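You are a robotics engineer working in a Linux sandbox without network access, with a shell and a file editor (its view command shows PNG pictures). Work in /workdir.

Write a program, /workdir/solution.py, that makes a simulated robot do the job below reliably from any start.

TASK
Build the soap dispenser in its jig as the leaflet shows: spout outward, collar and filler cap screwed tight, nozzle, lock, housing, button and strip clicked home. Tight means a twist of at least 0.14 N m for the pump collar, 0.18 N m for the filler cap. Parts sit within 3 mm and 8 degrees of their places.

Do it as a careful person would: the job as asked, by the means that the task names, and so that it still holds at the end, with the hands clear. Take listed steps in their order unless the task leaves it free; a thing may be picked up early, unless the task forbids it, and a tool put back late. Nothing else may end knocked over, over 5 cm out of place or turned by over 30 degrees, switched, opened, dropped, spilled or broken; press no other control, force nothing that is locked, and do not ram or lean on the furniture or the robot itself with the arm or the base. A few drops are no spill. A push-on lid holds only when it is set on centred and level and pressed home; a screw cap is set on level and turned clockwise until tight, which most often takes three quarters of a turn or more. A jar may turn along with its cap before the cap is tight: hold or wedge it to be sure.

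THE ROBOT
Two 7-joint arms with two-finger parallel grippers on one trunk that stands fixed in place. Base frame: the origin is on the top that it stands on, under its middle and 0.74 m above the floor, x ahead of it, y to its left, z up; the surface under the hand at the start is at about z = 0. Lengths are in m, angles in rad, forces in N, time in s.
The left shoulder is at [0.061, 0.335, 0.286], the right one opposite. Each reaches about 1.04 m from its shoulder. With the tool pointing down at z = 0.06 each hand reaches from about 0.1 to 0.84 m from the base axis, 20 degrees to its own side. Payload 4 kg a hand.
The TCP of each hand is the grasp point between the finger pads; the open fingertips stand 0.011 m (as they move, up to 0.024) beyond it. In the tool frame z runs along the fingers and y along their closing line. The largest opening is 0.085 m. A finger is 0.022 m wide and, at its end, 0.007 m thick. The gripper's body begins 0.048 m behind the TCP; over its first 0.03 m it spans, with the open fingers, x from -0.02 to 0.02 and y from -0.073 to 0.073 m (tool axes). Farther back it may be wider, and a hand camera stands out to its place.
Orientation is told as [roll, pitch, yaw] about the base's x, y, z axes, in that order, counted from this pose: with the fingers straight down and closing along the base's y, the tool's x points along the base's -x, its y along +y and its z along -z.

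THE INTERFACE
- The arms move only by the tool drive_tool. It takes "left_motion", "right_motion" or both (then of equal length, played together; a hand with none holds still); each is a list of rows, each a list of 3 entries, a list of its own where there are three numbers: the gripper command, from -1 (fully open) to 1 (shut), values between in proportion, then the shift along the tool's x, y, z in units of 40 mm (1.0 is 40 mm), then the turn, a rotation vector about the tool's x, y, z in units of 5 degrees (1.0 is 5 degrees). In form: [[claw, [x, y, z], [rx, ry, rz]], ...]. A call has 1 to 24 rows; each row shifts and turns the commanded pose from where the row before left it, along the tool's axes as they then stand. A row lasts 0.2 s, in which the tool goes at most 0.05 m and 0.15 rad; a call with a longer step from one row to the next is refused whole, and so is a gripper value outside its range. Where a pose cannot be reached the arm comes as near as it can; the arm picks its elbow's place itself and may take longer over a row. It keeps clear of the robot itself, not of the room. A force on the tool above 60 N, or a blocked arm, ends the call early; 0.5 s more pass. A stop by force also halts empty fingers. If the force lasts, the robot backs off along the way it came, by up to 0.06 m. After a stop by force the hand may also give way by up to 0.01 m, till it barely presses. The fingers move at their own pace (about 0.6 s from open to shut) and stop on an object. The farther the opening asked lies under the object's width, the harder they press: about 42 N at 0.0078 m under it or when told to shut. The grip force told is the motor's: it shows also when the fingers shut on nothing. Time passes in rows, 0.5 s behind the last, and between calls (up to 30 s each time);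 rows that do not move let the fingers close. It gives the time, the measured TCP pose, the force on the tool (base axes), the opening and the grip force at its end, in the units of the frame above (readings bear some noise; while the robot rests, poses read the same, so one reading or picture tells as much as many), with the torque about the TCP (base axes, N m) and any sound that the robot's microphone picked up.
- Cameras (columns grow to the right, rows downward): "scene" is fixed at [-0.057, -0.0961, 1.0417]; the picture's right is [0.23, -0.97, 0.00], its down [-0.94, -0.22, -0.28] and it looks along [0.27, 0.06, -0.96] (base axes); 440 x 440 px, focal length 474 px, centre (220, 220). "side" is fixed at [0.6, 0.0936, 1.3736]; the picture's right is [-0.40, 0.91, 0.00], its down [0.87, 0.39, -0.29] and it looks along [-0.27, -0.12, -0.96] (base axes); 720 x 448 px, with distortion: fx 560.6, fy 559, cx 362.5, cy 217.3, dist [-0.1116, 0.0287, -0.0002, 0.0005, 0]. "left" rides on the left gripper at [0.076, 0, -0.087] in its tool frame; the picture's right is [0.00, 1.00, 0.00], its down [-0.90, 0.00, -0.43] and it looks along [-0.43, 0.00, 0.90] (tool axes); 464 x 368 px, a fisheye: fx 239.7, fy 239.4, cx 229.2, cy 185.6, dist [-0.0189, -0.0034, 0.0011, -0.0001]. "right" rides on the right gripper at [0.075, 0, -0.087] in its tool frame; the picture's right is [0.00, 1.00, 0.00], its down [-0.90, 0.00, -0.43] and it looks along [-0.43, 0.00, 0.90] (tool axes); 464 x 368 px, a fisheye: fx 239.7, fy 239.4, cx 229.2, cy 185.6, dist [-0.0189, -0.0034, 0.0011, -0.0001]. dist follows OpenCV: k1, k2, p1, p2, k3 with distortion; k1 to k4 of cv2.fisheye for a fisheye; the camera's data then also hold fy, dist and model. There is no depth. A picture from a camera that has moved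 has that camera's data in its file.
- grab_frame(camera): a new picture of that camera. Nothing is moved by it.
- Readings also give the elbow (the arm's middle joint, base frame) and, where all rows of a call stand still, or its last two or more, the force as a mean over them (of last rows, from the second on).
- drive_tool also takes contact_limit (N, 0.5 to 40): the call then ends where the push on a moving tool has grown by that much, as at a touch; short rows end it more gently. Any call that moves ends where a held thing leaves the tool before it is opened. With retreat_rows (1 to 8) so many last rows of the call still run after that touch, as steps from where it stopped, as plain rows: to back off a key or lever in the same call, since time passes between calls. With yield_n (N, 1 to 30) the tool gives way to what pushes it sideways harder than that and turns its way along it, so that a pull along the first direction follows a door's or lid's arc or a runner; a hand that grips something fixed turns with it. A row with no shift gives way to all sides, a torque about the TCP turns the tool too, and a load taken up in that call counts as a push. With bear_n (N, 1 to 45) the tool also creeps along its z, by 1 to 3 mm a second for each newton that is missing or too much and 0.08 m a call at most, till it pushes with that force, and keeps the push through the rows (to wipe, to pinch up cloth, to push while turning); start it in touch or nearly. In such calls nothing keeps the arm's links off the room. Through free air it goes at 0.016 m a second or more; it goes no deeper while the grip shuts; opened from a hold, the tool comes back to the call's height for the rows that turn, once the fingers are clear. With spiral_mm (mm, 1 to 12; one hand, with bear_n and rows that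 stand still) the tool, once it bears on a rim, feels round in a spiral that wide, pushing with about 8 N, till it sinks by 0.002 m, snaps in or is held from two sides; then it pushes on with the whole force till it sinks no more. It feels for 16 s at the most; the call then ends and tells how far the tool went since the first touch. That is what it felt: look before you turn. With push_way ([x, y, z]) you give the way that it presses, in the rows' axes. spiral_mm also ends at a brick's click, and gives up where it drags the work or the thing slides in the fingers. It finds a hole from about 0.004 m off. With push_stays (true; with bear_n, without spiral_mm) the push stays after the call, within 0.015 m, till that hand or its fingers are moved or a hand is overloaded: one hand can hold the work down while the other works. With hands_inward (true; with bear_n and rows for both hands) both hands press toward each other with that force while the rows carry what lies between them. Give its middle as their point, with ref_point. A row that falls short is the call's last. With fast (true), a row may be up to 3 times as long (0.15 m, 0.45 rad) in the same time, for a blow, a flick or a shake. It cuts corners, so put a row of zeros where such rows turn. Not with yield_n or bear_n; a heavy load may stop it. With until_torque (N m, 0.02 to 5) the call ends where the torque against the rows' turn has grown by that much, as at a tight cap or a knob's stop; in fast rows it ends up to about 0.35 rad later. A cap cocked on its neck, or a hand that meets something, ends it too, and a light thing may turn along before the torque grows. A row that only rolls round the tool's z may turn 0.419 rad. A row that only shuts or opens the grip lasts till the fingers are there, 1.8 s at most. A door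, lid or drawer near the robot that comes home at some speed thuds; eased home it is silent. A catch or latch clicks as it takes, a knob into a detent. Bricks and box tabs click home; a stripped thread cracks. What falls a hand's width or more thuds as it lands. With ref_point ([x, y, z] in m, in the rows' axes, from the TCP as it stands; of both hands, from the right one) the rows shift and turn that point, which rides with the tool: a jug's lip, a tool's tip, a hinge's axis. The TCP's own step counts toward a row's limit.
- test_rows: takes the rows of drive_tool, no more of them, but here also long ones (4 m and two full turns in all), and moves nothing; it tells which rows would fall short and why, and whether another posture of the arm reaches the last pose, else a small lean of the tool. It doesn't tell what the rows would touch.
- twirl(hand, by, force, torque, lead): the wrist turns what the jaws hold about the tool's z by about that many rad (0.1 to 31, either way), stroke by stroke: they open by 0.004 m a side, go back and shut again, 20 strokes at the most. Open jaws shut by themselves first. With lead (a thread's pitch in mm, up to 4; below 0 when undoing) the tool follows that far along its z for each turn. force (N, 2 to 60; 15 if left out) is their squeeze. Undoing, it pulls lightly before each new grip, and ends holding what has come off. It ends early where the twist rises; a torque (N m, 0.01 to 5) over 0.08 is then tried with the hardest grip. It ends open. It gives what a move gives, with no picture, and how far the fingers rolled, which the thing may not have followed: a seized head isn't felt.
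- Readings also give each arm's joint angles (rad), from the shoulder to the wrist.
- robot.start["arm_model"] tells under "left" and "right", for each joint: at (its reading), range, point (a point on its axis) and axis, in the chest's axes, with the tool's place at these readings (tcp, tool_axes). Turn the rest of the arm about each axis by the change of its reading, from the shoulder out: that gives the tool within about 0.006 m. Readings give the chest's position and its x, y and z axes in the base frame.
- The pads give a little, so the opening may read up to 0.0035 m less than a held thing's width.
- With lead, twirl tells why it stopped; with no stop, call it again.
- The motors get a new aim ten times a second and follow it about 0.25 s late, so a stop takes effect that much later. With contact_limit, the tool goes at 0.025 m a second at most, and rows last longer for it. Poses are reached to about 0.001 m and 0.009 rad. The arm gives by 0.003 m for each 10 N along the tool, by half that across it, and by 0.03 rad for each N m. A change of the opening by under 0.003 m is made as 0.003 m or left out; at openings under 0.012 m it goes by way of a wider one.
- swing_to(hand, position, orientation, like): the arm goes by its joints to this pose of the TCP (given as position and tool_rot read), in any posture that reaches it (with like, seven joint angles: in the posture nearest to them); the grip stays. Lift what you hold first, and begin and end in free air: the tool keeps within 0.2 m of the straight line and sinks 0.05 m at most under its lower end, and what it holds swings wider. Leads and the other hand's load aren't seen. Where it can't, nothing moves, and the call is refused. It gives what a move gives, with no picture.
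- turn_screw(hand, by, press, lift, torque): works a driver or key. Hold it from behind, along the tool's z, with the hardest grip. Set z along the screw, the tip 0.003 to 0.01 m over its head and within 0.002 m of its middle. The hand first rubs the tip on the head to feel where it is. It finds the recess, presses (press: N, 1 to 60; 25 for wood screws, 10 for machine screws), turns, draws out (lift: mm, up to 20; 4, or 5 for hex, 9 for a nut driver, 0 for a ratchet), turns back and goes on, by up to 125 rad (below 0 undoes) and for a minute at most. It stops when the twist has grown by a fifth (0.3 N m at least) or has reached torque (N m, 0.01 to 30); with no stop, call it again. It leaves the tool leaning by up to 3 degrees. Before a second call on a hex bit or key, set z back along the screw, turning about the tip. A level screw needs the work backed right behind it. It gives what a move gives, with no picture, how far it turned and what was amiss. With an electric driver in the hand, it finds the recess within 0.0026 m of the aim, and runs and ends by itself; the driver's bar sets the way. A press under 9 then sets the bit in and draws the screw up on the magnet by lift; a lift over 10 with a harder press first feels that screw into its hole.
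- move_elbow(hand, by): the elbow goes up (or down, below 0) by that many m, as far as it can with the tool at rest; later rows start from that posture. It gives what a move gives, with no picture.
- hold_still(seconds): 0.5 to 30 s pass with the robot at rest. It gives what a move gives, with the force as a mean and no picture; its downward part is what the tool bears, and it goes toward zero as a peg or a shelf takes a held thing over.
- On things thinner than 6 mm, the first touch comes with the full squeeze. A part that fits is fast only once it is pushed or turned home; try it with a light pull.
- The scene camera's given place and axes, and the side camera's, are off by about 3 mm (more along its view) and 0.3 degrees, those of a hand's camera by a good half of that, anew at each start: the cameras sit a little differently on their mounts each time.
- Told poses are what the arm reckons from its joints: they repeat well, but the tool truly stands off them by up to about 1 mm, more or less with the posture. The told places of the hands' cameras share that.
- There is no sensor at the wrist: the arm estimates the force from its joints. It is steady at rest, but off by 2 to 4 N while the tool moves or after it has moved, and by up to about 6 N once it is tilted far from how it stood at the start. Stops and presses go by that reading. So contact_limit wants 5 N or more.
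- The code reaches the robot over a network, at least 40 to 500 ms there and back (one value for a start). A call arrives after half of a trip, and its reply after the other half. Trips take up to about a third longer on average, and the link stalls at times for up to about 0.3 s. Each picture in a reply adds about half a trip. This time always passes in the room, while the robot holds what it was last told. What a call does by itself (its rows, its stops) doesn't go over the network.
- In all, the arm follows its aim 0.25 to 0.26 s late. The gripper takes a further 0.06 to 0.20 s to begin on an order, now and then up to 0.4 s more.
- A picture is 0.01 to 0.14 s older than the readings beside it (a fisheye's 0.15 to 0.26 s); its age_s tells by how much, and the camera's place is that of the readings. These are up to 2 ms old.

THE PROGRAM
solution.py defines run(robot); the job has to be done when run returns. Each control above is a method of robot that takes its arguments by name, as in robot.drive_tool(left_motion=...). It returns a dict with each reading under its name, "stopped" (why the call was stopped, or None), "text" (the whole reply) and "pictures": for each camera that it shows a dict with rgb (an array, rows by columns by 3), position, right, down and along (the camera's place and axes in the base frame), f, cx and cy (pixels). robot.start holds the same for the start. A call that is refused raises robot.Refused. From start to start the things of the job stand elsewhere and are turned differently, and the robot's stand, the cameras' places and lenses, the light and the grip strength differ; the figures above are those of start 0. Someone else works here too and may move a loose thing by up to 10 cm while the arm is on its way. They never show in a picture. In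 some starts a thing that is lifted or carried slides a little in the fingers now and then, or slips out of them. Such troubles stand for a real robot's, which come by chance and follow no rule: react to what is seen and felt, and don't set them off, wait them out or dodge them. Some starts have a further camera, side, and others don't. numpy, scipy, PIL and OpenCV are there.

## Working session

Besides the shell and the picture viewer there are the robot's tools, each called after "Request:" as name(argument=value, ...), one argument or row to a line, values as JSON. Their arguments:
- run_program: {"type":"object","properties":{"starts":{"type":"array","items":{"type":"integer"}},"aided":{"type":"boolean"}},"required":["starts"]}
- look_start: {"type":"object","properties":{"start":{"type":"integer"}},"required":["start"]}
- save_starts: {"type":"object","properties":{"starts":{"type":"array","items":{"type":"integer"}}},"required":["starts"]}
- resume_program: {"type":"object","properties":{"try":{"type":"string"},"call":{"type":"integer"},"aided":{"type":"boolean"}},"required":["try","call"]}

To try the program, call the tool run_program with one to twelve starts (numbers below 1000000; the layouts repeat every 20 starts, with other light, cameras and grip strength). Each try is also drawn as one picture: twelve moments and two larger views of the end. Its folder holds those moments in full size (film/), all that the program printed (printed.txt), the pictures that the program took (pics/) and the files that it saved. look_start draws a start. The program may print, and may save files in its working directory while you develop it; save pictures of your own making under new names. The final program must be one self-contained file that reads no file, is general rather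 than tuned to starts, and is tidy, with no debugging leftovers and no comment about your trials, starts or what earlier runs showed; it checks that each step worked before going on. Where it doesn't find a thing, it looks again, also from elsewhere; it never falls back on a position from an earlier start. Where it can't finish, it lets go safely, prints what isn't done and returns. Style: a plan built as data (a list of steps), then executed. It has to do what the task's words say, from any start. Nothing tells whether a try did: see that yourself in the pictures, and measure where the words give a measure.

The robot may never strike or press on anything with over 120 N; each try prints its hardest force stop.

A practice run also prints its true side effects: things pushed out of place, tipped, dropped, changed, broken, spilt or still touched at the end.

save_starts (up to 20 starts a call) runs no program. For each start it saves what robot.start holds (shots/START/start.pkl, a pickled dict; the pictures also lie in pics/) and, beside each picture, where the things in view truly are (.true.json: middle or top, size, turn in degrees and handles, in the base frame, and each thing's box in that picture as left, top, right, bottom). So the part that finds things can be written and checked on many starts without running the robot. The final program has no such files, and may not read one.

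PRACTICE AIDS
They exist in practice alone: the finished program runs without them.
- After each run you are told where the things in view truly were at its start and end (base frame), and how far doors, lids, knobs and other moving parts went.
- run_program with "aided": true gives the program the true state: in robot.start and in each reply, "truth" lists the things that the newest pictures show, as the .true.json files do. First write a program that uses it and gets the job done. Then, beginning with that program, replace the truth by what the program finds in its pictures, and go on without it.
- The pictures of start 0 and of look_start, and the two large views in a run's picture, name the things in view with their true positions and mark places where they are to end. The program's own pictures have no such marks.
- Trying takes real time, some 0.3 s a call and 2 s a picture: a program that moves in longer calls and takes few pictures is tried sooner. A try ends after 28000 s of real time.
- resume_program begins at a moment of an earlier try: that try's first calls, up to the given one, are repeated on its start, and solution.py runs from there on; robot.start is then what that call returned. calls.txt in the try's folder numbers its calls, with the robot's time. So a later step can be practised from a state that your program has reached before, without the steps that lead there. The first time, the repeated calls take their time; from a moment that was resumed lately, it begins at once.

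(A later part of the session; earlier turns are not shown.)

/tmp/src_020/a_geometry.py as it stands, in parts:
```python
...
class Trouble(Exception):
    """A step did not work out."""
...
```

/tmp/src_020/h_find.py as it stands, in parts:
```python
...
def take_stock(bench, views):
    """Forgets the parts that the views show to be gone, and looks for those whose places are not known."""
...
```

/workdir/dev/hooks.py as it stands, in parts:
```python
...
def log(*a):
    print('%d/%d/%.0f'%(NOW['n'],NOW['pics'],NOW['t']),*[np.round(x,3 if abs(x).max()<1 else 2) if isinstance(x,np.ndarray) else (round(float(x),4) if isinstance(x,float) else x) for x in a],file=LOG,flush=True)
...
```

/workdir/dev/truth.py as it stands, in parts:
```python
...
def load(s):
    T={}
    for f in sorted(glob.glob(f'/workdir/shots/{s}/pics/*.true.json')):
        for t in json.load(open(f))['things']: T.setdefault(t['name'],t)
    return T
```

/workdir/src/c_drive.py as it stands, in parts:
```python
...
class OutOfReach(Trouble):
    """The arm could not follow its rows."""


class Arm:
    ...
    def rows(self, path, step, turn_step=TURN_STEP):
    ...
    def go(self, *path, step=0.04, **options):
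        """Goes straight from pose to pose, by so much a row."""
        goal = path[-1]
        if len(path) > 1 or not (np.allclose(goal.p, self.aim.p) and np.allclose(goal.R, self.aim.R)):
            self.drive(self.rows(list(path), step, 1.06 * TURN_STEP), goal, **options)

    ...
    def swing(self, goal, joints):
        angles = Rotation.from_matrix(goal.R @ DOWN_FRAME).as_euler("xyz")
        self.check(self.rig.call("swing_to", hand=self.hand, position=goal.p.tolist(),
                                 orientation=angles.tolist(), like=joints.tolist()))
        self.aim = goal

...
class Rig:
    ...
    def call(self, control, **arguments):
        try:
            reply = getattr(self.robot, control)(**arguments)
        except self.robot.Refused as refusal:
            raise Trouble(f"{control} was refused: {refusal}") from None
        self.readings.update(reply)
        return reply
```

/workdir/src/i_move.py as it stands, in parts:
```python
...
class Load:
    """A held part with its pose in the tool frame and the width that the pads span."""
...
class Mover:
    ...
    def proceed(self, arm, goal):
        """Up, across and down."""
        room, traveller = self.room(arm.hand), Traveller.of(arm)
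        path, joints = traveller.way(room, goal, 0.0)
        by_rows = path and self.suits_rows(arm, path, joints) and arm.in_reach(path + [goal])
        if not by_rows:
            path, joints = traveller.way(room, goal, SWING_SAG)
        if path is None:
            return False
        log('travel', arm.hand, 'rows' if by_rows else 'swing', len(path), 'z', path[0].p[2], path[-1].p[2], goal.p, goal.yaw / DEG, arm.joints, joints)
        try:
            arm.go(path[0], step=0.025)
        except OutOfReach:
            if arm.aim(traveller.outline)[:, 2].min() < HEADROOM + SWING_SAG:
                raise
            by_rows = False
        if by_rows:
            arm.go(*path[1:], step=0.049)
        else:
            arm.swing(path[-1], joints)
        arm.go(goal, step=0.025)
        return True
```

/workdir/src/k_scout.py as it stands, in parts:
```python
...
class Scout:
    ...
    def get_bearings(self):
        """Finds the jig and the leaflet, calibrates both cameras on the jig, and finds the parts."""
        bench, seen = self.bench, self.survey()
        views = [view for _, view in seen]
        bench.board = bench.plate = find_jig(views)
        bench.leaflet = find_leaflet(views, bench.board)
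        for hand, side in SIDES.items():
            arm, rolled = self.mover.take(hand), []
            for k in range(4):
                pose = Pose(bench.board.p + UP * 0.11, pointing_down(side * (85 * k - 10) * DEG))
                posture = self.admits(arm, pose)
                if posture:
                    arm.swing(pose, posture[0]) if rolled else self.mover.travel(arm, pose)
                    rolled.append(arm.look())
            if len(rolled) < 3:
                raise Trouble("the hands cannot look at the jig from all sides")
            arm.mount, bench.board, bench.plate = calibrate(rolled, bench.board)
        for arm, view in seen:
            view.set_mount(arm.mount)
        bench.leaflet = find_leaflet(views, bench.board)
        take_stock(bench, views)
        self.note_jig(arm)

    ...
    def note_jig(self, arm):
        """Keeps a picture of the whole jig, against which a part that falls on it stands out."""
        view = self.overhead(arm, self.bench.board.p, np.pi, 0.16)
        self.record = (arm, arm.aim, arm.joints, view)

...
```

```bash
cd /workdir && cat src/l_work.py src/m_plan.py; cat build.sh dev/hooks.py dev/e9.py
```

```text
# ---------------------------------------------------------------- fitting the parts

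FEEL_FORCE, CLICK_FORCE = 12.0, 30.0
TWIST = 0.33
NUDGES = np.array([(0, 0, 0), (0, 1, 0), (0, -1, 0), (1, 0, 0), (-1, 0, 0),
                   (1, 1.5, 0), (-1, -1.5, 0), (1, -1.5, 0), (-1, 1.5, 0)]) * MM
ATTEMPTS = 2


class Step:
    """One part and how it is fastened; lengths in mm.

    at: its underside's place on the plate; meets: the height above that at which it can first touch;
    free: the height down to which it goes without force; host: the part that takes it;
    spread: how far the jaws open to let it go; lead: its thread's pitch.
    """

    def __init__(self, part, how, at, meets, free, host=None, spread=12, lead=0.0):
        self.part, self.how, self.host, self.lead = part, how, host, lead
        self.seat = Pose(np.array(at) * MM)
        self.meets, self.free, self.spread = meets * MM, free * MM, spread * MM


class Worker:
    """Carries out the steps."""

    def __init__(self, robot):
        self.rig, self.bench = Rig(robot), Bench()
        self.mover = Mover(self.rig, self.bench)
        self.scout, self.planner = Scout(self.mover), Planner(self.mover)

    def persist(self, what, action, *arguments):
        """Tries an action till it works, and puts the hands right after each failure."""
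        for _ in range(ATTEMPTS):
            try:
                action(*arguments)
                return True
            except Trouble as trouble:
                print(f"{what}: {trouble}")
                log('TROUBLE', what, trouble)
                self.recover()
        return False

    def recover(self):
        """Lifts the hands clear, and sets down what they hold."""
        for arm in self.rig.arms.values():
            try:
                arm.rest()
                arm.aim = arm.pose
                if arm.load and not arm.grips(arm.load.width):
                    self.bench.fallen[arm.load.part] = (arm.pose @ arm.load.pose).p
                    self.let_go(arm, arm.load.width + 0.012, 0.0)
                arm.go(arm.aim.at_least(0.13), step=0.01)
                if arm.load:
                    self.set_aside(arm)
            except Trouble as trouble:
                print(f"{arm.hand} hand: {trouble}")

    def set_aside(self, arm):
        for lean in (upright_lean(arm.load) or 0.0, *LEANS):
            hold = setting_down(arm.load, lean)
            goal = hold and self.planner.landing(Traveller.of(arm), hold)[1]
            if goal:
                return self.put(arm, goal)
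        raise Trouble("there is no room to set the part down")

    def fit(self, step):
        if step.part not in self.bench.seated:
            arm = self.fetch(step)
            home = self.insert(arm, step, self.line_up(arm, step))
            getattr(self, step.how)(arm, step, home)
            self.bench.seated[step.part] = step.seat
        arm = self.mover.working
        seat = self.bench.plate @ step.seat
        if not self.scout.in_place(self.scout.overhead(arm, seat.p, arm.aim.yaw, 0.11), step):
            del self.bench.seated[step.part]
            raise Trouble("it is not seen in its seat")
        self.scout.note_jig(arm)

    def fetch(self, step):
        """The arm that holds a part ready for its seat, after standing it up or freeing it if need be."""
        for _ in range(8):
            if step.part not in self.bench.loose:
                self.scout.search(step.part)
            seat = self.bench.plate @ step.seat
            rough = self.planner.choose(step.part, seat)
            arm = self.mover.take(rough.hand)
            if not self.scout.inspect(arm, rough.load.part, rough.tool.yaw) or step.part not in self.bench.loose:
                continue
            grip = self.planner.choose(step.part, seat)
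            if grip.load.part is rough.load.part and grip.hand == rough.hand:
                self.pick(arm, grip)
                if grip.landing is None:
                    return arm
                self.put(arm, grip.landing)
        raise Trouble("it could not be made ready")

    def pick(self, arm, grip):
        part, width = grip.load.part, grip.load.width
        log('pick', part.name, arm.hand, 'moving' if grip.landing else '', grip.tool.p, grip.tool.yaw / DEG, np.arccos(-grip.tool.R[2, 2]) / DEG, grip.opening)
        arm.jaws(grip.opening)
        self.mover.travel(arm, grip.tool.raised(HEADROOM + 0.004 - lowest(grip.tool, width)[0]))
        arm.go(grip.tool, step=0.005, contact_limit=10)
        arm.jaws(max(0.0, width - (min(part.squeeze, 0.0034) if grip.landing else part.squeeze)))
        log('   width', arm.width, width, arm.reading('gripper_force'), (arm.pose.p - grip.tool.p) / MM)
        if not arm.grips(width):
            self.scout.refuted[part] = self.bench.loose[part].R[:, 2]
            self.let_go(arm, grip.opening, APPROACH)
            raise Trouble("the fingers did not close on it as expected")
        del self.bench.loose[part]
        arm.load = Load(part, grip.load.pose.moved(arm.pose.inv()(grip.tool.p) * [1, 0, 1]), width)
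        if grip.landing is None:
            log('   before', error(part, arm.pose @ arm.load.pose))
            arm.load, fit = self.scout.held(arm.look(), arm.load, (0.0015, 0, 0, 0), (0.0005, 0.0003, 0.0007, 1e-6))
            log('   held', fit.values * 1000, 'sup', fit.support, fit.count, 'spread', fit.spread * 1000)
        arm.go(grip.tool.raised(0.02), step=0.01)

    def put(self, arm, goal):
        """Lowers a load till the mat bears it, and lets go."""
        load = arm.load
        self.mover.travel(arm, goal.raised(LANDING_HEIGHT))
        self.lower(arm, goal, -0.008, 3.5)
        self.ease(arm)
        pose = goal @ load.pose
        self.bench.loose[load.part] = Pose(pose.p * [1, 1, 0], rot_z(pose.yaw)) if is_upright(pose) else pose
        self.let_go(arm, min(arm.width + 0.014, FULL_OPENING), goal.p[2] + APPROACH - arm.aim.p[2])

    @staticmethod
    def ease(arm):
        """Takes the push off."""
        arm.go(Pose(arm.pose.p - UP * MM, arm.pose.R).at_least(arm.aim.p[2]), step=0.004)

    @staticmethod
    def let_go(arm, opening, rise):
        arm.load = None
        arm.jaws(opening)
        arm.go(arm.aim.raised(rise), step=0.01)

    def line_up(self, arm, step):
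        """Brings the part just over its seat, and gives the tool's pose at which it is home."""
        def home_in(view):
            return self.scout.seat(view, step, [(step.part.shape, view.tool @ arm.load.pose)]) @ arm.load.pose.inv()

        view = self.scout.beside_jig(arm, self.bench.plate @ step.seat @ arm.load.pose.inv())
        slide, share = self.scout.slide(view, arm.load)
        log('   beside', slide, share, error(step.part, arm.pose @ arm.load.pose))
        if slide > 0.002:
            raise Trouble("it has slid in the fingers")
        home = home_in(view)
        self.mover.travel(arm, home.raised(step.meets + 0.006))
        again = home_in(arm.look())
        log('   again', (again.p - home.p) / MM, 'pose', (arm.pose.p - arm.aim.p) / MM, error(step.part, arm.pose @ arm.load.pose))
        return home.towards(again, 0.6)

    @staticmethod
    def lower(arm, home, depth, most, stride=0.002, steady=False):
        """Lowers the aim step by step to a depth, till the push grows too much or a catch clicks; gives the height.

        A push bends the arm aside; if steady, the aim makes up for that.
        """
        idle, height = arm.force[2], arm.aim.p[2] - home.p[2]
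        trace = []
        while height > depth + 1e-4 and arm.force[2] - idle < most and not arm.clicked:
            height = max(depth, height - stride)
            shift = np.clip((arm.aim.p - arm.pose.p) * [1, 1, 0], -0.004, 0.004)
            tilt = np.clip(turn_vector(arm.aim.R @ arm.pose.R.T) * [1, 1, 0], -0.04, 0.04)
            arm.go(Pose(home.p + steady * shift + UP * height, rot_about(steady * tilt) @ home.R), step=0.001)
            trace.append('%.0f:%.1f[%.1f,%.1f](%.0f,%.0f,%.0f)' % (height / MM, *((arm.pose.p - home.p)[[2, 0, 1]] / MM), *arm.force))
            if steady and arm.pose.p[2] < home.p[2] - 0.002:
                break
        log('     ', ' '.join(trace), 'CLICK' * arm.clicked)
        return arm.pose.p[2] - home.p[2]

    def insert(self, arm, step, home):
        """Lowers the part into its seat; where it stands on a rim, it is tried a little to the side."""
        arm.clicked = False
        for nudge in NUDGES:
            aim = home.moved(nudge)
            arm.go(aim.raised(arm.aim.p[2] - aim.p[2]), step=0.001)
            height = self.lower(arm, aim, step.free - 0.003, FEEL_FORCE, 0.003)
            if arm.clicked or height < step.free + 0.0025:
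                return aim
            arm.go(aim.raised(height + 0.003), step=0.004)
        raise Trouble("it does not go into its seat")

    def leave(self, arm, step, home):
        self.ease(arm)
        self.let_go(arm, step.part.width + step.spread, 0.04)

    def press(self, arm, home):
        """Pushes straight down from where the hand is till a catch clicks."""
        return self.lower(arm, Pose([*arm.pose.p[:2], home.p[2]], home.R), -0.022, CLICK_FORCE, steady=True)

    def click(self, arm, step, home):
        """Pushes the part home in the grip or, if it slides in the grip, with the fingertips."""
        self.press(arm, home)
        self.leave(arm, step, home)
        if not arm.clicked:
            opening = max(0.0, step.part.width - 0.028)
            top = Pose([*home.p[:2], step.seat.p[2] + step.part.shape.high[2] + tip_depth(opening)], home.R)
            arm.go(top.raised(step.meets + 0.01), step=0.01)
            arm.jaws(opening)
            height = self.press(arm, top)
            arm.go(top.raised(0.03), step=0.005)
            if not arm.clicked and height > 0.001:
                raise Trouble("it does not click home")

    def screw(self, arm, step, home):
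        for _ in range(3):
            reply = self.rig.call("twirl", hand=arm.hand, by=24, force=20, torque=TWIST, lead=step.lead)
            arm.aim, arm.load = arm.pose, None
            log('   twirl', reply.get('fingers rolled'), reply['stopped'], (arm.pose.p - home.p) / MM, arm.width, arm.joints)
            if "twist" in (reply["stopped"] or ""):
                return self.let_go(arm, step.part.width + step.spread, 0.04)
        raise Trouble("it does not come tight")


# ---------------------------------------------------------------- the job

PLAN = [
    Step(SEAL, "leave", (0, 9.6, 14), meets=8, free=7, spread=2.6),
    Step(LOCK, "click", (0, -113.4, 14), meets=12.6, free=7),
    Step(NOZZLE, "click", (0, 112.8, 14), meets=9, free=5),
    Step(BODY, "leave", (0, 70.3, 14), meets=12.2, free=0),
    Step(VALVE, "leave", (0, 70.3, 19), meets=35, free=25, host=BODY),
    Step(SPRING, "leave", (0, 70.3, 22), meets=32, free=22, host=BODY),
    Step(PISTON, "leave", (0, 70.3, 43), meets=11, free=0, host=BODY),
    Step(COLLAR, "screw", (0, 70.3, 43), meets=28, free=6, host=PISTON, lead=2.0),
    Step(HOUSING, "click", (0, 70.3, 14), meets=25, free=2),
    Step(BUTTON, "click", (0, 70.3, 72.5), meets=11, free=1, host=PISTON),
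    Step(TANK, "leave", (0, -32.4, 24), meets=13.4, free=0),
    Step(STRIP, "click", (0, -9.8, 64), meets=4.3, free=1, host=TANK),
    Step(SIEVE, "leave", (0, -73.9, 66.3), meets=13, free=0, host=TANK),
    Step(CAP, "screw", (0, -73.9, 72.5), meets=15, free=5.5, host=TANK, lead=2.5),
]


def run(robot):
    worker = Worker(robot)
    todo = list(PLAN)
    if worker.persist("arms", worker.mover.draw_in) and worker.persist("jig", worker.scout.get_bearings):
        while todo and worker.persist(todo[0].part.name, worker.fit, todo[0]):
            todo.pop(0)
    for hand in SIDES:
        worker.persist(f"{hand} arm", worker.mover.park, hand)
    print("Not done: " + ", ".join(step.part.name for step in todo) if todo else "The dispenser is built.")
#!/bin/bash
# dev build: with logs;  "final": without
cd /workdir
if [ "$1" = final ]; then cat src/*.py | grep -vE "^\s*(log\(|trace = \[\]|trace\.append)" > solution.py
else cat src/*.py dev/hooks.py $@ > solution.py; fi
python3 -m py_compile solution.py && wc -l solution.py


import pickle, time
np.set_printoptions(suppress=True,linewidth=220)
LOG=open('log.txt','a'); TRUTH={}; NOW={'t':0,'n':0,'pics':0}; SHOTS=[]; HELD=[]
def log(*a):
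    print('%d/%d/%.0f'%(NOW['n'],NOW['pics'],NOW['t']),*[np.round(x,3 if abs(x).max()<1 else 2) if isinstance(x,np.ndarray) else (round(float(x),4) if isinstance(x,float) else x) for x in a],file=LOG,flush=True)
def error(part,pose):
    t=TRUTH.get(part.name)
    if t is None: return ''
    return 'ERR %s tilt %s/%.0f yaw %.0f'%(np.round((pose(part.shape.middle)-t['centre'])/MM,1),t['tilt'],np.arccos(np.clip(pose.R[2,2],-1,1))/DEG,wrap(pose.yaw-(t['yaw']+90)*DEG,2*np.pi/(part.ways or 360))/DEG)
_call=Rig.call
def call(self,control,**k):
    r=_call(self,control,**k); NOW['n']+=1; NOW['t']=r.get('t',NOW['t'])
    if control=='grab_frame':
        NOW['pics']+=1; TRUTH.clear()
        for t in r.get('truth',[]): TRUTH[t['name']]=t
        a=self.arms[k['camera']]; SHOTS.append((NOW['n'],k['camera'],a.pose.p,a.pose.R,a.width,a.mount.p,a.mount.R,a.load and (a.load.part.name,a.load.pose.p,a.load.pose.R),r.get('truth')))
        pickle.dump(SHOTS,open('shots.pkl','wb'))
    elif control!='test_rows':
        for a in self.arms.values():
            if a.load: HELD.append((NOW['n'],NOW['t'],control,a.hand,a.load.part.name,a.pose.p,a.pose.R,a.width,a.force,a.load.pose.p,a.load.pose.R,a.joints,a.reading('gripper_force'),next((t for t in r.get('truth',[]) if t['name']==a.load.part.name),None)))
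        if 'left the tool' in r['text'] or NOW['n']%20==0: pickle.dump(HELD,open('held.pkl','wb'))
        e=' | '.join(l for l in r['text'].split('\n') if l and not l.startswith(('t:','left_','right_','chest','left joints','right joints')))
        if e: log('   >',control,e[:200])
    return r
Rig.call=call


def run(robot):
    rng = np.random.default_rng(int(abs(robot.start["left_position"][0] * 1e6 + robot.start["right_position"][1] * 1e7)))
    w = Worker(robot); b = w.bench
    n = int(rng.choice([0, 0, 1, 3, 4, 4, 7, 8, 9, 11]))
    log('BUILD', n)
    w.mover.draw_in(); w.scout.get_bearings()
    for step in PLAN[:n]:
        if not w.persist(step.part.name, w.fit, step): return
    def drop(step):
        part = step.part
        arm = w.fetch(step)
        over = b.plate @ step.seat @ arm.load.pose.inv()
        view = w.scout.beside_jig(arm, over)
        log('   beside', *w.scout.slide(view, arm.load), error(part, arm.pose @ arm.load.pose))
        side = np.sign(arm.aim.p[0] - b.board.p[0])
        on_jig = rng.random() < 0.75
        end = Pose([b.board.p[0] + (rng.uniform(-0.025, 0.02) * side if on_jig else side * 0.08), over.p[1] + rng.uniform(-0.04, 0.04), 0.05], over.R)
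        way = np.array([-side, rng.uniform(-0.5, 0.5), 0]) * rng.uniform(0.02, 0.05)
        if not on_jig: way = np.array([0, rng.choice([-1, 1]) * 0.08, 0]); end = end.moved([side * 0.04, 0, rng.uniform(0.01, 0.05)])
        while not all(w.scout.admits(arm, end.moved(-k * way)) for k in (0, 0.5, 1, 1.5)):
            end = end.raised(0.01)
            if end.p[2] > 0.25: raise Trouble('no room')
        w.mover.travel(arm, end.moved(-1.5 * way))
        rows = arm.rows([end.moved(-way)], length(way) / 2 + 1e-5); arm.aim = end.moved(-way)
        arm.claw = float(1 - 2 * (arm.load.width + 0.004) / FULL_OPENING); arm.load = None
        arm.drive(rows + arm.rows([end], length(way) / 3 + 1e-5), end)
        arm.rig.call("hold_still", seconds=2)
        ref = w.scout.record[3].number
        before, now = w.scout.review_jig(); arm = w.mover.working
        w.scout.record = (*w.scout.record[:3], now)
        t = TRUTH.get(part.name)
        log('DROPPED', part.name, 'ref', ref, 'now', now.number, 'from', end.p - b.board.p, t and (np.round((t['centre'] - b.board.p) * 1000), t['tilt']))
        if t:
            c = np.array(t['centre'])
            b.seated[part] = b.plate.inv() @ Pose(c - part.shape.middle + [0, 0, 0.005], rot_z((t['yaw'] + 90) * DEG))
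            for k in range(3):
                w.scout.overhead(arm, c + rot_z(k * 2.094 + 0.5)[:, 0] * 0.065, arm.aim.yaw, 0.09)
        else:
            b.seated[part] = Pose((2, 2, 0))
    for step in PLAN[n:]:
        w.persist(step.part.name, drop, step)
    for hand in SIDES: w.persist(hand, w.mover.park, hand)
    print('built', n)
_look = Arm.look
def look(self):
    v = _look(self); v.number = NOW['pics']; return v
Arm.look = look
```

```bash
cd /workdir && python3 - <<'E'
import re
def sub(f,a,b):
    s=open(f).read(); assert s.count(a)==1,(f,a,s.count(a)); open(f,'w').write(s.replace(a,b))
sub('src/k_scout.py',"""        take_stock(bench, views)
        self.note_jig(arm)""","""        take_stock(bench, views)
        self.note_jig(self.mover.working)""")
sub('src/c_drive.py','''    """The arm could not follow its rows."""''','''    """The arm could not follow its rows, or found no way for a swing."""''')
sub('src/c_drive.py','''raise Trouble(f"{control} was refused: {refusal}") from None''','''raise OutOfReach(f"{control} was refused: {refusal}") from None''')
sub('src/i_move.py','''        if by_rows:
            arm.go(*path[1:], step=0.049)
        else:
            arm.swing(path[-1], joints)
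        arm.go(goal, step=0.025)
        return True''','''        try:
            if by_rows:
                arm.go(*path[1:], step=0.049)
            else:
                arm.swing(path[-1], joints)
            arm.go(goal, step=0.025)
        except OutOfReach as reason:
            log('   NO WAY', reason)
            return False
        return True''')
E
./build.sh dev/e9.py; cat dev/mock.py | head -90
```

```text
1862 solution.py
"""Kinematic mock: runs planner and mover on true layouts without pictures."""
import pickle,os,sys,time,glob
D=os.environ.get('MK','/tmp/mk'); os.makedirs(D,exist_ok=True); os.chdir(D); open('log.txt','w')
sys.path.insert(0,'/workdir/dev'); from truth import load
for f in sorted(glob.glob('/workdir/src/*.py'))+['/workdir/dev/hooks.py']: exec(compile(open(f).read(),f,'exec'))
_s=open('/workdir/dev/truthpose.py').read(); exec(_s[_s.index('def true_pose'):])
JIGS=eval(open('/workdir/dev/jigs.txt').read()) if os.path.exists('/workdir/dev/jigs.txt') else {}
class R:
    class Refused(Exception): pass
    def __init__(s,S):
        s.start=pickle.load(open(f'/workdir/shots/{S}/start.pkl','rb')); s.r=dict(s.start); s.r['text']=''; s.r['stopped']=None
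    def swing_to(s,hand,position,orientation,like):
        s.r[hand+'_position']=position; s.r[hand+'_tool_rot']=orientation; s.r[hand+'_joint angles']=like; s.r['t']+=4; return s.r
    def test_rows(s,**k):
        assert all(0<len(v)<=24 for v in k.values()),[len(v) for v in k.values()]; return {'text':'every row is in reach'}
    def drive_tool(s,**k):
        for h in SIDES:
            for c,d,t in k.get(h+'_motion',[]):
                assert np.linalg.norm(d)<=1.25 and np.linalg.norm(t)*np.pi/36<=0.15,(d,t)
                M=Rotation.from_euler('xyz',s.r[h+'_tool_rot']).as_matrix()@DOWN_FRAME
                s.r[h+'_position']=np.array(s.r[h+'_position'])+M@d*0.04; M=M@rot_about(np.array(t)*np.pi/36); s.r[h+'_tool_rot']=Rotation.from_matrix(M@DOWN_FRAME).as_euler('xyz')
                q=inverse(h,Pose(s.r[h+'_position'],M),0); s.r['t']+=0.2
                if q is not None: s.r[h+'_joint angles']=q
                w=(1-c)/2*0.085; s.r[h+'_width']=max(w,W[0]); s.r[h+'_gripper_force']=20.*(w<W[0])
        s.r['t']+=0.7
        return s.r
    def twirl(s,**k): return {**s.r,'stopped':'twist'}
    def hold_still(s,**k): return s.r
W=[0]; ATTEMPTS=1
def layout(S,rng=None):
    T=load(S); names={p.name:p for p in KIT}
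    J=true_pose(T['back plate']) if 'back plate' in T else Pose([*JIGS[S],0])
    L=true_pose(T['leaflet']) if 'leaflet' in T else Pose(J.p+[0.178,0,0])
    loose={names[n]:true_pose(t) for n,t in T.items() if n in names}
    for p,P in loose.items():
        if p is NOZZLE: P=Pose(P(p.shape.middle),P.R@rot_z(0))@Pose(-p.shape.middle)
        loose[p]=P.raised(-P(p.shape.points)[:,2].min())
    return J,L,loose
def bearings(self):
    self.survey(); b=self.bench; b.board,b.leaflet,b.loose=layout(S); b.plate=b.board
    for hand,side in SIDES.items():
        arm=self.mover.take(hand)
        for k in range(4):
            pose=Pose(b.board.p+UP*0.11,pointing_down(side*(85*k-10)*DEG)); po=self.admits(arm,pose)
            if not po: print('no roll',hand,k)
            elif k: arm.swing(pose,po[0])
            else: self.mover.travel(arm,pose)
    self.note_jig(arm)
def inspect(self,arm,part,yaw):
    self.overhead(arm,self.bench.loose[part](part.shape.middle),yaw,0.11); return True
Scout.get_bearings=bearings; Scout.inspect=inspect; Arm.look=lambda s:type('V',(),{'tool':s.pose,'opening':s.width})
F=Fit(np.zeros(4),np.zeros(4),1,1)
Scout.held=lambda s,v,l,a,b:(l,F); Scout.seat=lambda s,v,st,o:s.bench.plate@st.seat; Scout.in_place=lambda *a:True
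def search(s,part): raise Trouble('lost')
Scout.search=search; Scout.slide=lambda *a:(0,1)
_press=Worker.press
def press(s,arm,home): arm.clicked=True
Worker.press=press
_pick=Worker.pick
def pick(s,arm,grip):
    W[0]=grip.load.width; p=grip.load.part; room=s.mover.room(arm.hand,p)
    g=min(room.hand_gaps(grip.tool,grip.opening)[0],room.hand_gaps(grip.tool,W[0])[0])
    if grip.landing or g<0.006: OUT.append('%s:%s%s g%.0f'%(p.name.split()[1],arm.hand[0],' L%.0f/%.0f'%(np.arccos(-grip.tool.R[2,2])/DEG,np.arccos(-grip.landing.R[2,2])/DEG) if grip.landing else '',g/MM))
    _pick(s,arm,grip)
Worker.pick=pick
if __name__=='__main__':
  for S in map(int,sys.argv[1:]):
    try: layout(S)
    except KeyError: continue
    OUT=[]; t0=time.time(); r=R(S); NOW['n']=0; print('==',S,end=' '); run(r); print('   t %.0f calls %d cpu %.0f'%(r.r['t'],NOW['n'],time.time()-t0),'; '.join(OUT))
```

Request:
run_program(
  starts=[20,25],
  aided=true,
)

```text
start 20: the program ran to its end; ended at 1293 s after 781 calls; force stops 0; side effects: none; picture: runs/022_start20/film.png
truly, at the start (base frame, m): pump body middle [0.218, -0.02, 0.02], turned -31.0 degrees; check valve middle [0.219, 0.149, 0.011], turned -120.0 degrees; pump spring middle [0.464, 0.053, 0.011], turned -167.0 degrees; blue piston middle [0.46, 0.148, 0.02], turned 69.0 degrees; tank seal middle [0.286, -0.347, 0.005], turned -14.0 degrees; soap tank middle [0.394, -0.316, 0.028], turned 88.0 degrees; filler sieve middle [0.135, -0.109, 0.011], turned 161.0 degrees; pump collar middle [0.242, 0.051, 0.007], turned -132.0 degrees; soap nozzle middle [0.371, 0.204, 0.006], turned 105.0 degrees; lock barrel middle [0.311, 0.231, 0.009], turned 124.0 degrees; pump housing middle [0.303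, 0.305, 0.024], turned -139.0 degrees; push button middle [0.521, 0.17, 0.008], turned -31.0 degrees; filler cap middle [0.292, -0.29, 0.009], turned 78.0 degrees; front strip middle [0.194, -0.316, 0.006], turned -49.0 degrees; leaflet middle [0.641, -0.152, 0.133], turned -90.0 degrees; back plate middle [0.366, -0.07, 0.024], turned -90.0 degrees
truly, at the end (base frame, m): pump body middle [0.366, 0.008, 0.039], turned 0.0 degrees; check valve middle [0.288, 0.025, 0.006], turned -82.0 degrees; pump spring middle [0.365, -0.065, 0.031], turned 168.0 degrees; blue piston middle [0.601, 0.157, 0.007], turned -134.0 degrees; tank seal middle [0.366, -0.061, 0.019], turned -17.0 degrees; soap tank middle [0.499, -0.132, 0.025], turned -73.0 degrees; filler sieve middle [0.212, -0.158, 0.011], turned -110.0 degrees; pump collar middle [0.245, 0.032, 0.007], turned -126.0 degrees; soap nozzle middle [0.366, 0.048, 0.027], turned -90.0 degrees; lock barrel middle [0.366, -0.184, 0.03], turned 29.0 degrees; pump housing middle [0.361, -0.069, 0.059], turned 179.0 degrees; push button middle [0.522, -0.083, 0.008], turned -61.0 degrees; filler cap middle [0.204, -0.184, 0.018], turned 164.0 degrees; front strip middle [0.246, -0.052, 0.006], turned -89.0 degrees; pressure gauge middle [0.396, -0.51, 0.026], turned -90.0 degrees
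built 3

start 25: the program ran to its end; ended at 1350 s after 817 calls; force stops 0; side effects: none; picture: runs/022_start25/film.png
truly, at the start (base frame, m): pump body middle [0.369, 0.371, 0.02], turned -65.0 degrees; check valve middle [0.171, 0.061, 0.011], turned -47.0 degrees; pump spring middle [0.155, -0.009, 0.011], turned -87.0 degrees; blue piston middle [0.365, 0.311, 0.02], turned 50.0 degrees; tank seal middle [0.106, 0.133, 0.005], turned 83.0 degrees; soap tank middle [0.212, -0.274, 0.028], turned -54.0 degrees; filler sieve middle [0.07, -0.196, 0.011], turned 148.0 degrees; pump collar middle [0.055, 0.131, 0.007], turned 59.0 degrees; soap nozzle middle [0.163, 0.157, 0.006], turned -128.0 degrees; lock barrel middle [0.142, -0.052, 0.009], turned -159.0 degrees; pump housing middle [0.16, 0.273, 0.024], turned 19.0 degrees; push button middle [0.225, 0.393, 0.008], turned 99.0 degrees; filler cap middle [0.061, -0.072, 0.009], turned -179.0 degrees; front strip middle [0.095, -0.139, 0.006], turned -13.0 degrees; leaflet middle [0.48, -0.081, 0.133], turned -103.0 degrees; back plate middle [0.266, 0.03, 0.024], turned -90.0 degrees
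truly, at the end (base frame, m): pump body middle [0.397, 0.119, 0.017], turned -93.0 degrees; check valve middle [0.264, 0.103, 0.021], turned 54.0 degrees; pump spring middle [0.176, 0.022, 0.008], turned 14.0 degrees; blue piston middle [0.26, 0.1, 0.031], turned -57.0 degrees; tank seal middle [0.266, 0.04, 0.019], turned 41.0 degrees; soap tank middle [0.255, -0.003, 0.057], turned -90.0 degrees; filler sieve middle [0.349, 0.011, 0.011], turned -10.0 degrees; pump collar middle [0.257, 0.078, 0.041], turned 54.0 degrees; soap nozzle middle [0.267, 0.148, 0.026], turned -92.0 degrees; lock barrel middle [0.266, -0.084, 0.031], turned 122.0 degrees; pump housing middle [0.269, 0.122, 0.066], turned 1.0 degrees; push button middle [0.409, 0.195, 0.008], turned -120.0 degrees; filler cap middle [0.36, -0.083, 0.018], turned -20.0 degrees; front strip middle [0.15, -0.042, 0.006], turned 108.0 degrees; pressure gauge middle [0.296, -0.41, 0.026], turned -90.0 degrees
built 3
```

```bash
cd /workdir && for s in 20 25; do echo == $s; grep -E "DROPPED|TROUBLE|beside|NO WAY|width|CLICK|snap|left the" runs/022_start$s/log.txt | cut -c1-260; done
```

```text
== 20
75/18/170    width 0.022 0.0229 1.4 [0.353 0.341 0.355]
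83/20/179    beside 0.0 0.6195 ERR [-0.4 -0.5  0.2] tilt 0/0 yaw 0
114/24/238    width 0.0195 0.0197 18.3 [-0.277 -0.016 -0.628]
140/25/285    width 0.0192 0.0197 26.9 [-0.393 -0.368  0.122]
149/27/294    beside 0.0 0.6615 ERR [-0.5  1.4 -0.9] tilt 0/0 yaw 0
167/28/316    > drive_tool heard: snap
167/28/316       2:4.7[0.1,-0.1](-2,2,9) -0:3.9[0.0,-0.2](-2,3,12) -2:3.4[-0.3,-0.4](-3,2,13) -4:3.1[0.2,-0.9](-3,2,15) -6:2.8[0.2,-1.0](-4,2,18) -8:-0.6[0.3,-0.6](-2,-1,14) CLICK
188/31/351    width 0.0264 0.0264 19.2 [-0.31   0.022 -0.364]
192/31/364        CLICK
211/33/422    width 0.0251 0.025 19.2 [-0.815  0.401  0.006]
216/33/428        CLICK
230/34/466    width 0.0248 0.025 17.1 [ 0.033 -0.479  0.223]
235/34/471        CLICK
249/35/508    width 0.0267 0.0264 19.3 [ 0.342 -0.554 -0.564]
253/35/520        CLICK
266/36/543    width 0.0149 0.0148 24.9 [-0.082 -0.299 -0.096]
274/38/553    beside 0.0 0.5515 ERR [ 0.7  0.2 -0.3] tilt 0/0 yaw -0
289/39/571    > drive_tool heard: snap
289/39/571       0:3.9[0.1,0.1](0,1,11) -2:3.3[0.1,0.2](0,1,14) -4:-0.3[0.4,-0.1](0,1,11) CLICK
309/42/606    width 0.0341 0.0339 26.3 [-0.001 -0.423  0.665]
317/44/613    beside 0.0 0.5194 ERR [0.2 0.4 0.1] tilt 0/0 yaw -0
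326/45/629 DROPPED pump body ref 41 now 45 from [0.019 0.054 0.1  ] (array([ 0., 76., 39.]), 58)
349/49/664    width 0.0081 0.0081 28.7 [ 0.394 -0.096  0.114]
357/51/672    beside 0.0 0.4869 ERR [-0.9  0.1 -0.8] tilt 4/0 yaw 0
367/52/694 DROPPED check valve ref 45 now 52 from [-0.018  0.084  0.12 ] (array([-78.,  93.,   6.]), 105)
389/56/724    width 0.0161 0.0159 17.0 [-0.246  0.035  0.421]
398/58/731    beside 0.0 0.5477 ERR [-0.1  0.4 -0.5] tilt 1/0 yaw 0
407/59/747 DROPPED pump spring ref 52 now 59 from [-0.019  0.028  0.1  ] (array([ 5., 20., 34.]), 19)
429/63/777    width 0.0081 0.0081 28.6 [0.262 0.038 0.114]
437/65/784    beside 0.0 0.647 ERR [-0.   0.6 -0.8] tilt 0/0 yaw -0
446/66/800 DROPPED blue piston ref 59 now 66 from [-0.003  0.079  0.14 ] (array([64., 61., 12.]), 77)
470/70/830    width 0.0332 0.0334 26.1 [0.245 0.2   0.116]
478/72/837    beside 0.0 0.6767 ERR [-0.2 -0.4  0.1] tilt 0/0 yaw 0
487/73/852 DROPPED pump collar ref 66 now 73 from [-0.12   0.033  0.083] (array([-121.,  100.,    7.]), 0)
510/77/886    width 0.058 0.058 26.9 [-0.208 -0.345  0.567]
518/79/896    beside 0.0 0.5124 ERR [0.7 0.8 0.1] tilt 0/0 yaw -0
527/80/917 DROPPED pump housing ref 73 now 80 from [0.021 0.048 0.14 ] (array([-6.,  0., 59.]), 41)
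550/84/949    width 0.0437 0.0435 27.0 [-0.149  0.119 -0.17 ]
558/86/956    beside 0.0 0.5488 ERR [-0.3  0.4  0.3] tilt 0/0 yaw 0
568/87/973 DROPPED push button ref 80 now 87 from [0.016 0.037 0.13 ] (array([106., -20.,  22.]), 84)
595/91/1022    width 0.0499 0.0499 25.6 [-0.14   0.247  0.157]
603/93/1038    beside 0.001 0.3666 ERR [-1.8 -0.8 -1.3] tilt 0/0 yaw -0
613/94/1060 DROPPED soap tank ref 87 now 94 from [ 0.009 -0.047  0.15 ] (array([133., -64.,  25.]), 90)
637/98/1099    width 0.0279 0.0281 17.5 [-0.41   0.055 -0.359]
664/99/1132    width 0.0279 0.0281 25.2 [-0.29 -1.81 -0.23]
673/101/1142    beside 0.0 0.657 ERR [ 0.1  0.9 -0.6] tilt 0/0 yaw -0
683/102/1165 DROPPED front strip ref 94 now 102 from [-0.12  -0.044  0.089] (array([-120.,   16.,    6.]), 0)
707/106/1193    width 0.0239 0.0246 23.9 [0.38  0.114 0.245]
715/108/1200    beside 0.0 0.5345 ERR [-0.1  0.5  0.2] tilt 0/0 yaw 0
725/109/1216 DROPPED filler sieve ref 102 now 109 from [-0.008 -0.044  0.15 ] (array([-154.,  -90.,   11.]), 76)
747/113/1243    width 0.0357 0.0357 24.5 [-0.084  0.042 -0.05 ]
755/115/1251    beside 0.0 0.7684 ERR [-0.2 -0.3 -0.1] tilt 0/0 yaw -0
766/116/1269 DROPPED filler cap ref 109 now 116 from [ 0.016 -0.113  0.1  ] (array([-162., -116.,   18.]), 89)
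== 25
74/18/161    width 0.0211 0.0229 3.9 [-0.026 -0.11   0.355]
83/20/167    beside 0.0 0.4342 ERR [-1.1 -1.3  0.1] tilt 1/0 yaw 0
114/24/224    width 0.0197 0.0197 17.2 [ 0.228 -0.22  -0.328]
143/25/272    width 0.0192 0.0197 32.9 [ 0.338 -0.176 -0.478]
152/27/279    beside 0.0 0.6249 ERR [ 0.   0.4 -0.4] tilt 0/0 yaw 0
167/28/294    > drive_tool heard: snap
167/28/294       2:4.8[0.1,-0.2](-0,2,9) -0:4.0[0.0,-0.1](-1,4,12) -2:0.1[0.0,-0.3](-1,2,9) CLICK
187/31/329    width 0.0264 0.0264 17.9 [ 0.004 -0.295 -0.894]
192/31/334        CLICK
208/32/364    width 0.0264 0.0264 18.2 [-0.162  0.276 -0.364]
238/33/439    width 0.0149 0.0148 34.3 [0.032 0.123 0.304]
246/35/450    beside 0.0 0.5203 ERR [ 0.2  0.4 -0.9] tilt 0/0 yaw 2
260/36/465    > drive_tool heard: snap
260/36/465       0:3.5[-0.2,-0.1](-1,0,12) -2:-0.7[0.1,-0.1](-0,2,9) CLICK
280/39/496    width 0.0341 0.0339 36.4 [ 0.271 -0.686 -0.135]
289/41/503    beside 0.0 0.5835 ERR [ 0.6  0.8 -0.6] tilt 0/0 yaw 0
298/42/518 DROPPED pump body ref 38 now 42 from [0.01  0.102 0.1  ] (array([130.,  92.,  17.]), 90)
320/46/542    width 0.0079 0.0081 38.6 [ 0.58  -0.069 -0.286]
328/48/547    beside 0.0 0.477 ERR [ 0.4  0.5 -1.3] tilt 3/0 yaw 0
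337/49/561 DROPPED check valve ref 42 now 49 from [0.013 0.086 0.1  ] (array([-4., 69., 20.]), 105)
359/53/587    width 0.0163 0.0159 18.2 [-0.839 -0.116  0.321]
367/55/594    beside 0.001 0.6946 ERR [0.5 0.6 0.5] tilt 1/0 yaw 0
376/56/609 DROPPED pump spring ref 49 now 56 from [-0.014  0.084  0.1  ] (array([-90.,  -7.,   8.]), 90)
401/60/637    width 0.0079 0.0081 38.6 [0.069 0.364 0.514]
409/62/643    beside 0.0 0.5713 ERR [ 0.8  0.5 -0.5] tilt 0/0 yaw -0
418/63/657 DROPPED blue piston ref 56 now 63 from [-0.018  0.032  0.11 ] (array([-7., 70., 34.]), 55)
442/67/700    width 0.0329 0.0334 33.5 [-0.238 -0.379  0.516]
450/69/708    beside 0.0 0.7141 ERR [-0.  -1.1  1.1] tilt 0/0 yaw -0
460/70/731 DROPPED pump collar ref 63 now 70 from [0.007 0.048 0.11 ] (array([-12.,  47.,  42.]), 9)
481/74/757    width 0.0581 0.058 18.1 [ 0.036 -0.438 -0.123]
485/74/764        CLICK
498/75/788    width 0.0581 0.058 33.7 [-0.01  -0.23  -0.033]
506/77/795    beside 0.0 0.5302 ERR [0.5 0.3 0. ] tilt 0/0 yaw -0
514/78/808 DROPPED pump housing ref 70 now 78 from [-0.02   0.087  0.13 ] (array([ 1., 93., 67.]), 7)
537/82/841    width 0.0439 0.0435 19.6 [-0.319 -0.198  0.01 ]
542/82/845        CLICK
555/83/872    width 0.0437 0.0435 36.8 [-0.007  0.26   0.03 ]
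563/85/879    beside 0.0 0.4852 ERR [-0.2 -0.4  0.3] tilt 0/0 yaw 0
572/86/895 DROPPED push button ref 78 now 86 from [0.12  0.055 0.092] (array([143., 166.,   8.]), 180)
596/90/963    width 0.0499 0.0499 18.5 [ 0.312  0.626 -0.241]
600/90/975        CLICK
613/91/995    width 0.0499 0.0499 34.1 [ 0.088 -0.757  0.557]
621/93/1010    beside 0.0 0.5854 ERR [-0.2  0.5 -0.6] tilt 0/0 yaw -0
630/94/1024 DROPPED soap tank ref 86 now 94 from [-0.002 -0.025  0.12 ] (array([-11., -32.,  57.]), 69)
652/98/1052    width 0.0281 0.0281 35.8 [-0.085 -0.139 -0.03 ]
660/100/1063    beside 0.0 0.4309 ERR [-0.3  0.1 -0.5] tilt 0/0 yaw 0
669/101/1077 DROPPED front strip ref 94 now 101 from [-0.12  -0.011  0.095] (array([-116.,  -71.,    6.]), 0)
693/105/1167    width 0.0247 0.0246 18.5 [-0.059 -0.764 -0.227]
721/106/1200    width 0.0247 0.0246 36.5 [-0.022  0.01  -0.055]
729/108/1206    beside 0.0 0.4557 ERR [ 0.  -1.5  0.2] tilt 1/0 yaw 0
739/109/1227 DROPPED filler sieve ref 101 now 109 from [ 0.013 -0.072  0.15 ] (array([ 83., -18.,  11.]), 76)
764/113/1278    width 0.0353 0.0357 17.7 [-0.256  0.434  0.539]
768/113/1286        CLICK
781/114/1304    width 0.0355 0.0357 35.3 [-0.475  0.224  0.25 ]
790/116/1313    beside 0.0 0.7394 ERR [ 0.1 -0.1  0.2] tilt 0/0 yaw -0
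800/117/1327 DROPPED filler cap ref 109 now 117 from [ 0.013 -0.073  0.14 ] (array([  94., -112.,   18.]), 89)
```

View /workdir/runs/022_start25/film.png

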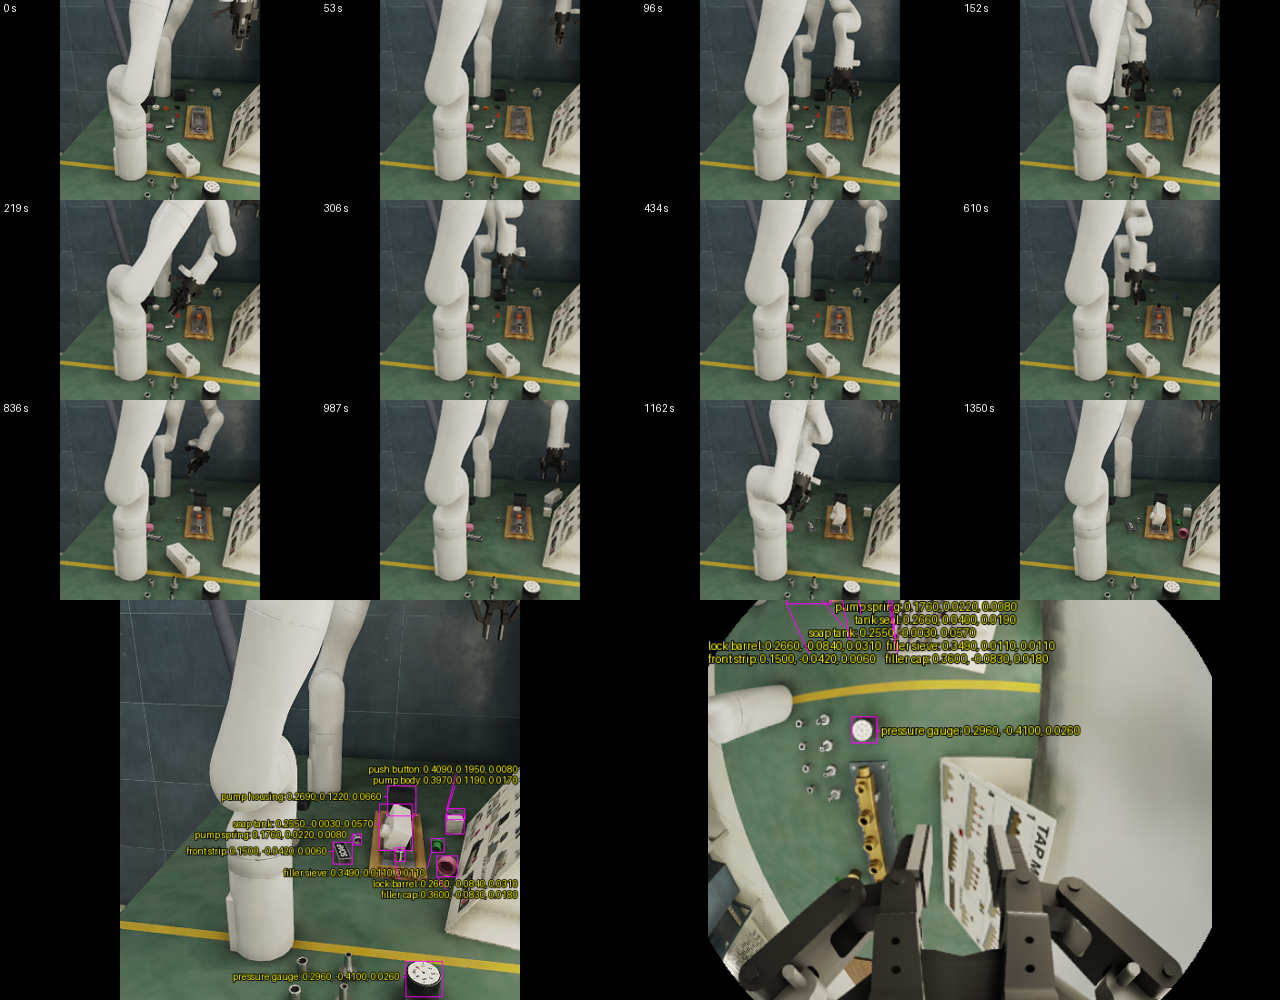

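```bash
cd /workdir && python3 - <<'E'
def sub(f,a,b):
    s=open(f).read(); assert s.count(a)==1,(f,a,s.count(a)); open(f,'w').write(s.replace(a,b))
sub('src/l_work.py',"""        del self.bench.loose[part]
        arm.load = Load(""","""        del self.bench.loose[part]
        arm.clicked = False
        arm.load = Load(""")
sub('src/l_work.py','''tried a little to the side."""
        arm.clicked = False
''','''tried a little to the side."""
''')
E
cat dev/shots.py dev/truthpose.py; python3 - <<'E'
import pickle
S=pickle.load(open('/workdir/runs/022_start25/shots.pkl','rb'))
print(S[44][-1][0])
E
```

```text
exec(open('/workdir/dev/vis.py').read())
import pickle,re
PARTS={p.name:p for p in KIT}
def log(*a): pass
def error(*a): return ''
class Run:
    def __init__(s,d):
        s.d=d if d.startswith('/') else '/workdir/runs/'+d; s.S=pickle.load(open(s.d+'/shots.pkl','rb')); s.files=sorted(glob.glob(s.d+'/pics/*.png')); s.files=[f for f in s.files if not os.path.basename(f).startswith('000_')]
        s.lines=[(int(l.split('/')[1]),l.split(' ',1)[1].strip()) for l in open(s.d+'/log.txt')]
    def view(s,k):
        n,h,p,R,w,mp,mR,load,truth=s.S[k-1]; v=View(loadpic(s.files[k-1]),Pose(p,R),w,Pose(mp,mR)); v.hand=h; v.name='%s#%d'%(s.d.split('start')[1],k)
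        v.load=load and Load(PARTS[load[0]],Pose(load[1],load[2]),w); v.truth={t['name']:t for t in truth or []}; return v
    def find(s,word): return [(k,t) for k,t in s.lines if t.startswith(word)]
    def jig(s):
        t=s.find('calib')[-1][1]; return Pose(np.array([float(x) for x in re.findall(r'\[([^\]]*)\]',t)[3].split()])*MM)
def crop(v,point,r,size=200,pix=()):
    return cv2.resize(draw(v,pix,size/2/r,(v.project(point),r)),(size,size))
import pickle, time
np.set_printoptions(suppress=True,linewidth=200)
LOG=open('log.txt','a')
def log(*a):
    print(*[np.round(x,4) if isinstance(x,np.ndarray) else (round(float(x),4) if isinstance(x,float) else x) for x in a],file=LOG,flush=True)
def true_pose(t):
    PARTS={p.name:p for p in KIT}
    n=t['name']; c=np.array(t['centre']); yaw=t['yaw']*DEG
    if n=='leaflet': return Pose(c*[1,1,0],rot_z(yaw+np.pi/2))@Pose([-0.097,0,0])
    if n=='back plate': return Pose(c*[1,1,0],rot_z(yaw+np.pi/2))
    sh=PARTS[n].shape; R=rot_z(yaw+np.pi/2)
    if t['tilt']>45: R=rot_z(yaw-(np.pi/2 if n=='soap nozzle' else np.pi))@rot_y(t['tilt']*DEG)@rot_z(np.pi if n=='soap nozzle' else 0)
    return Pose(c-R@sh.middle,R)
{'name': 'pump body', 'centre': [0.396, 0.121, 0.017], 'size': [0.034, 0.034, 0.04], 'yaw': -90.0, 'tilt': 90, 'foot_top_z': [0.0, 0.034]}
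```

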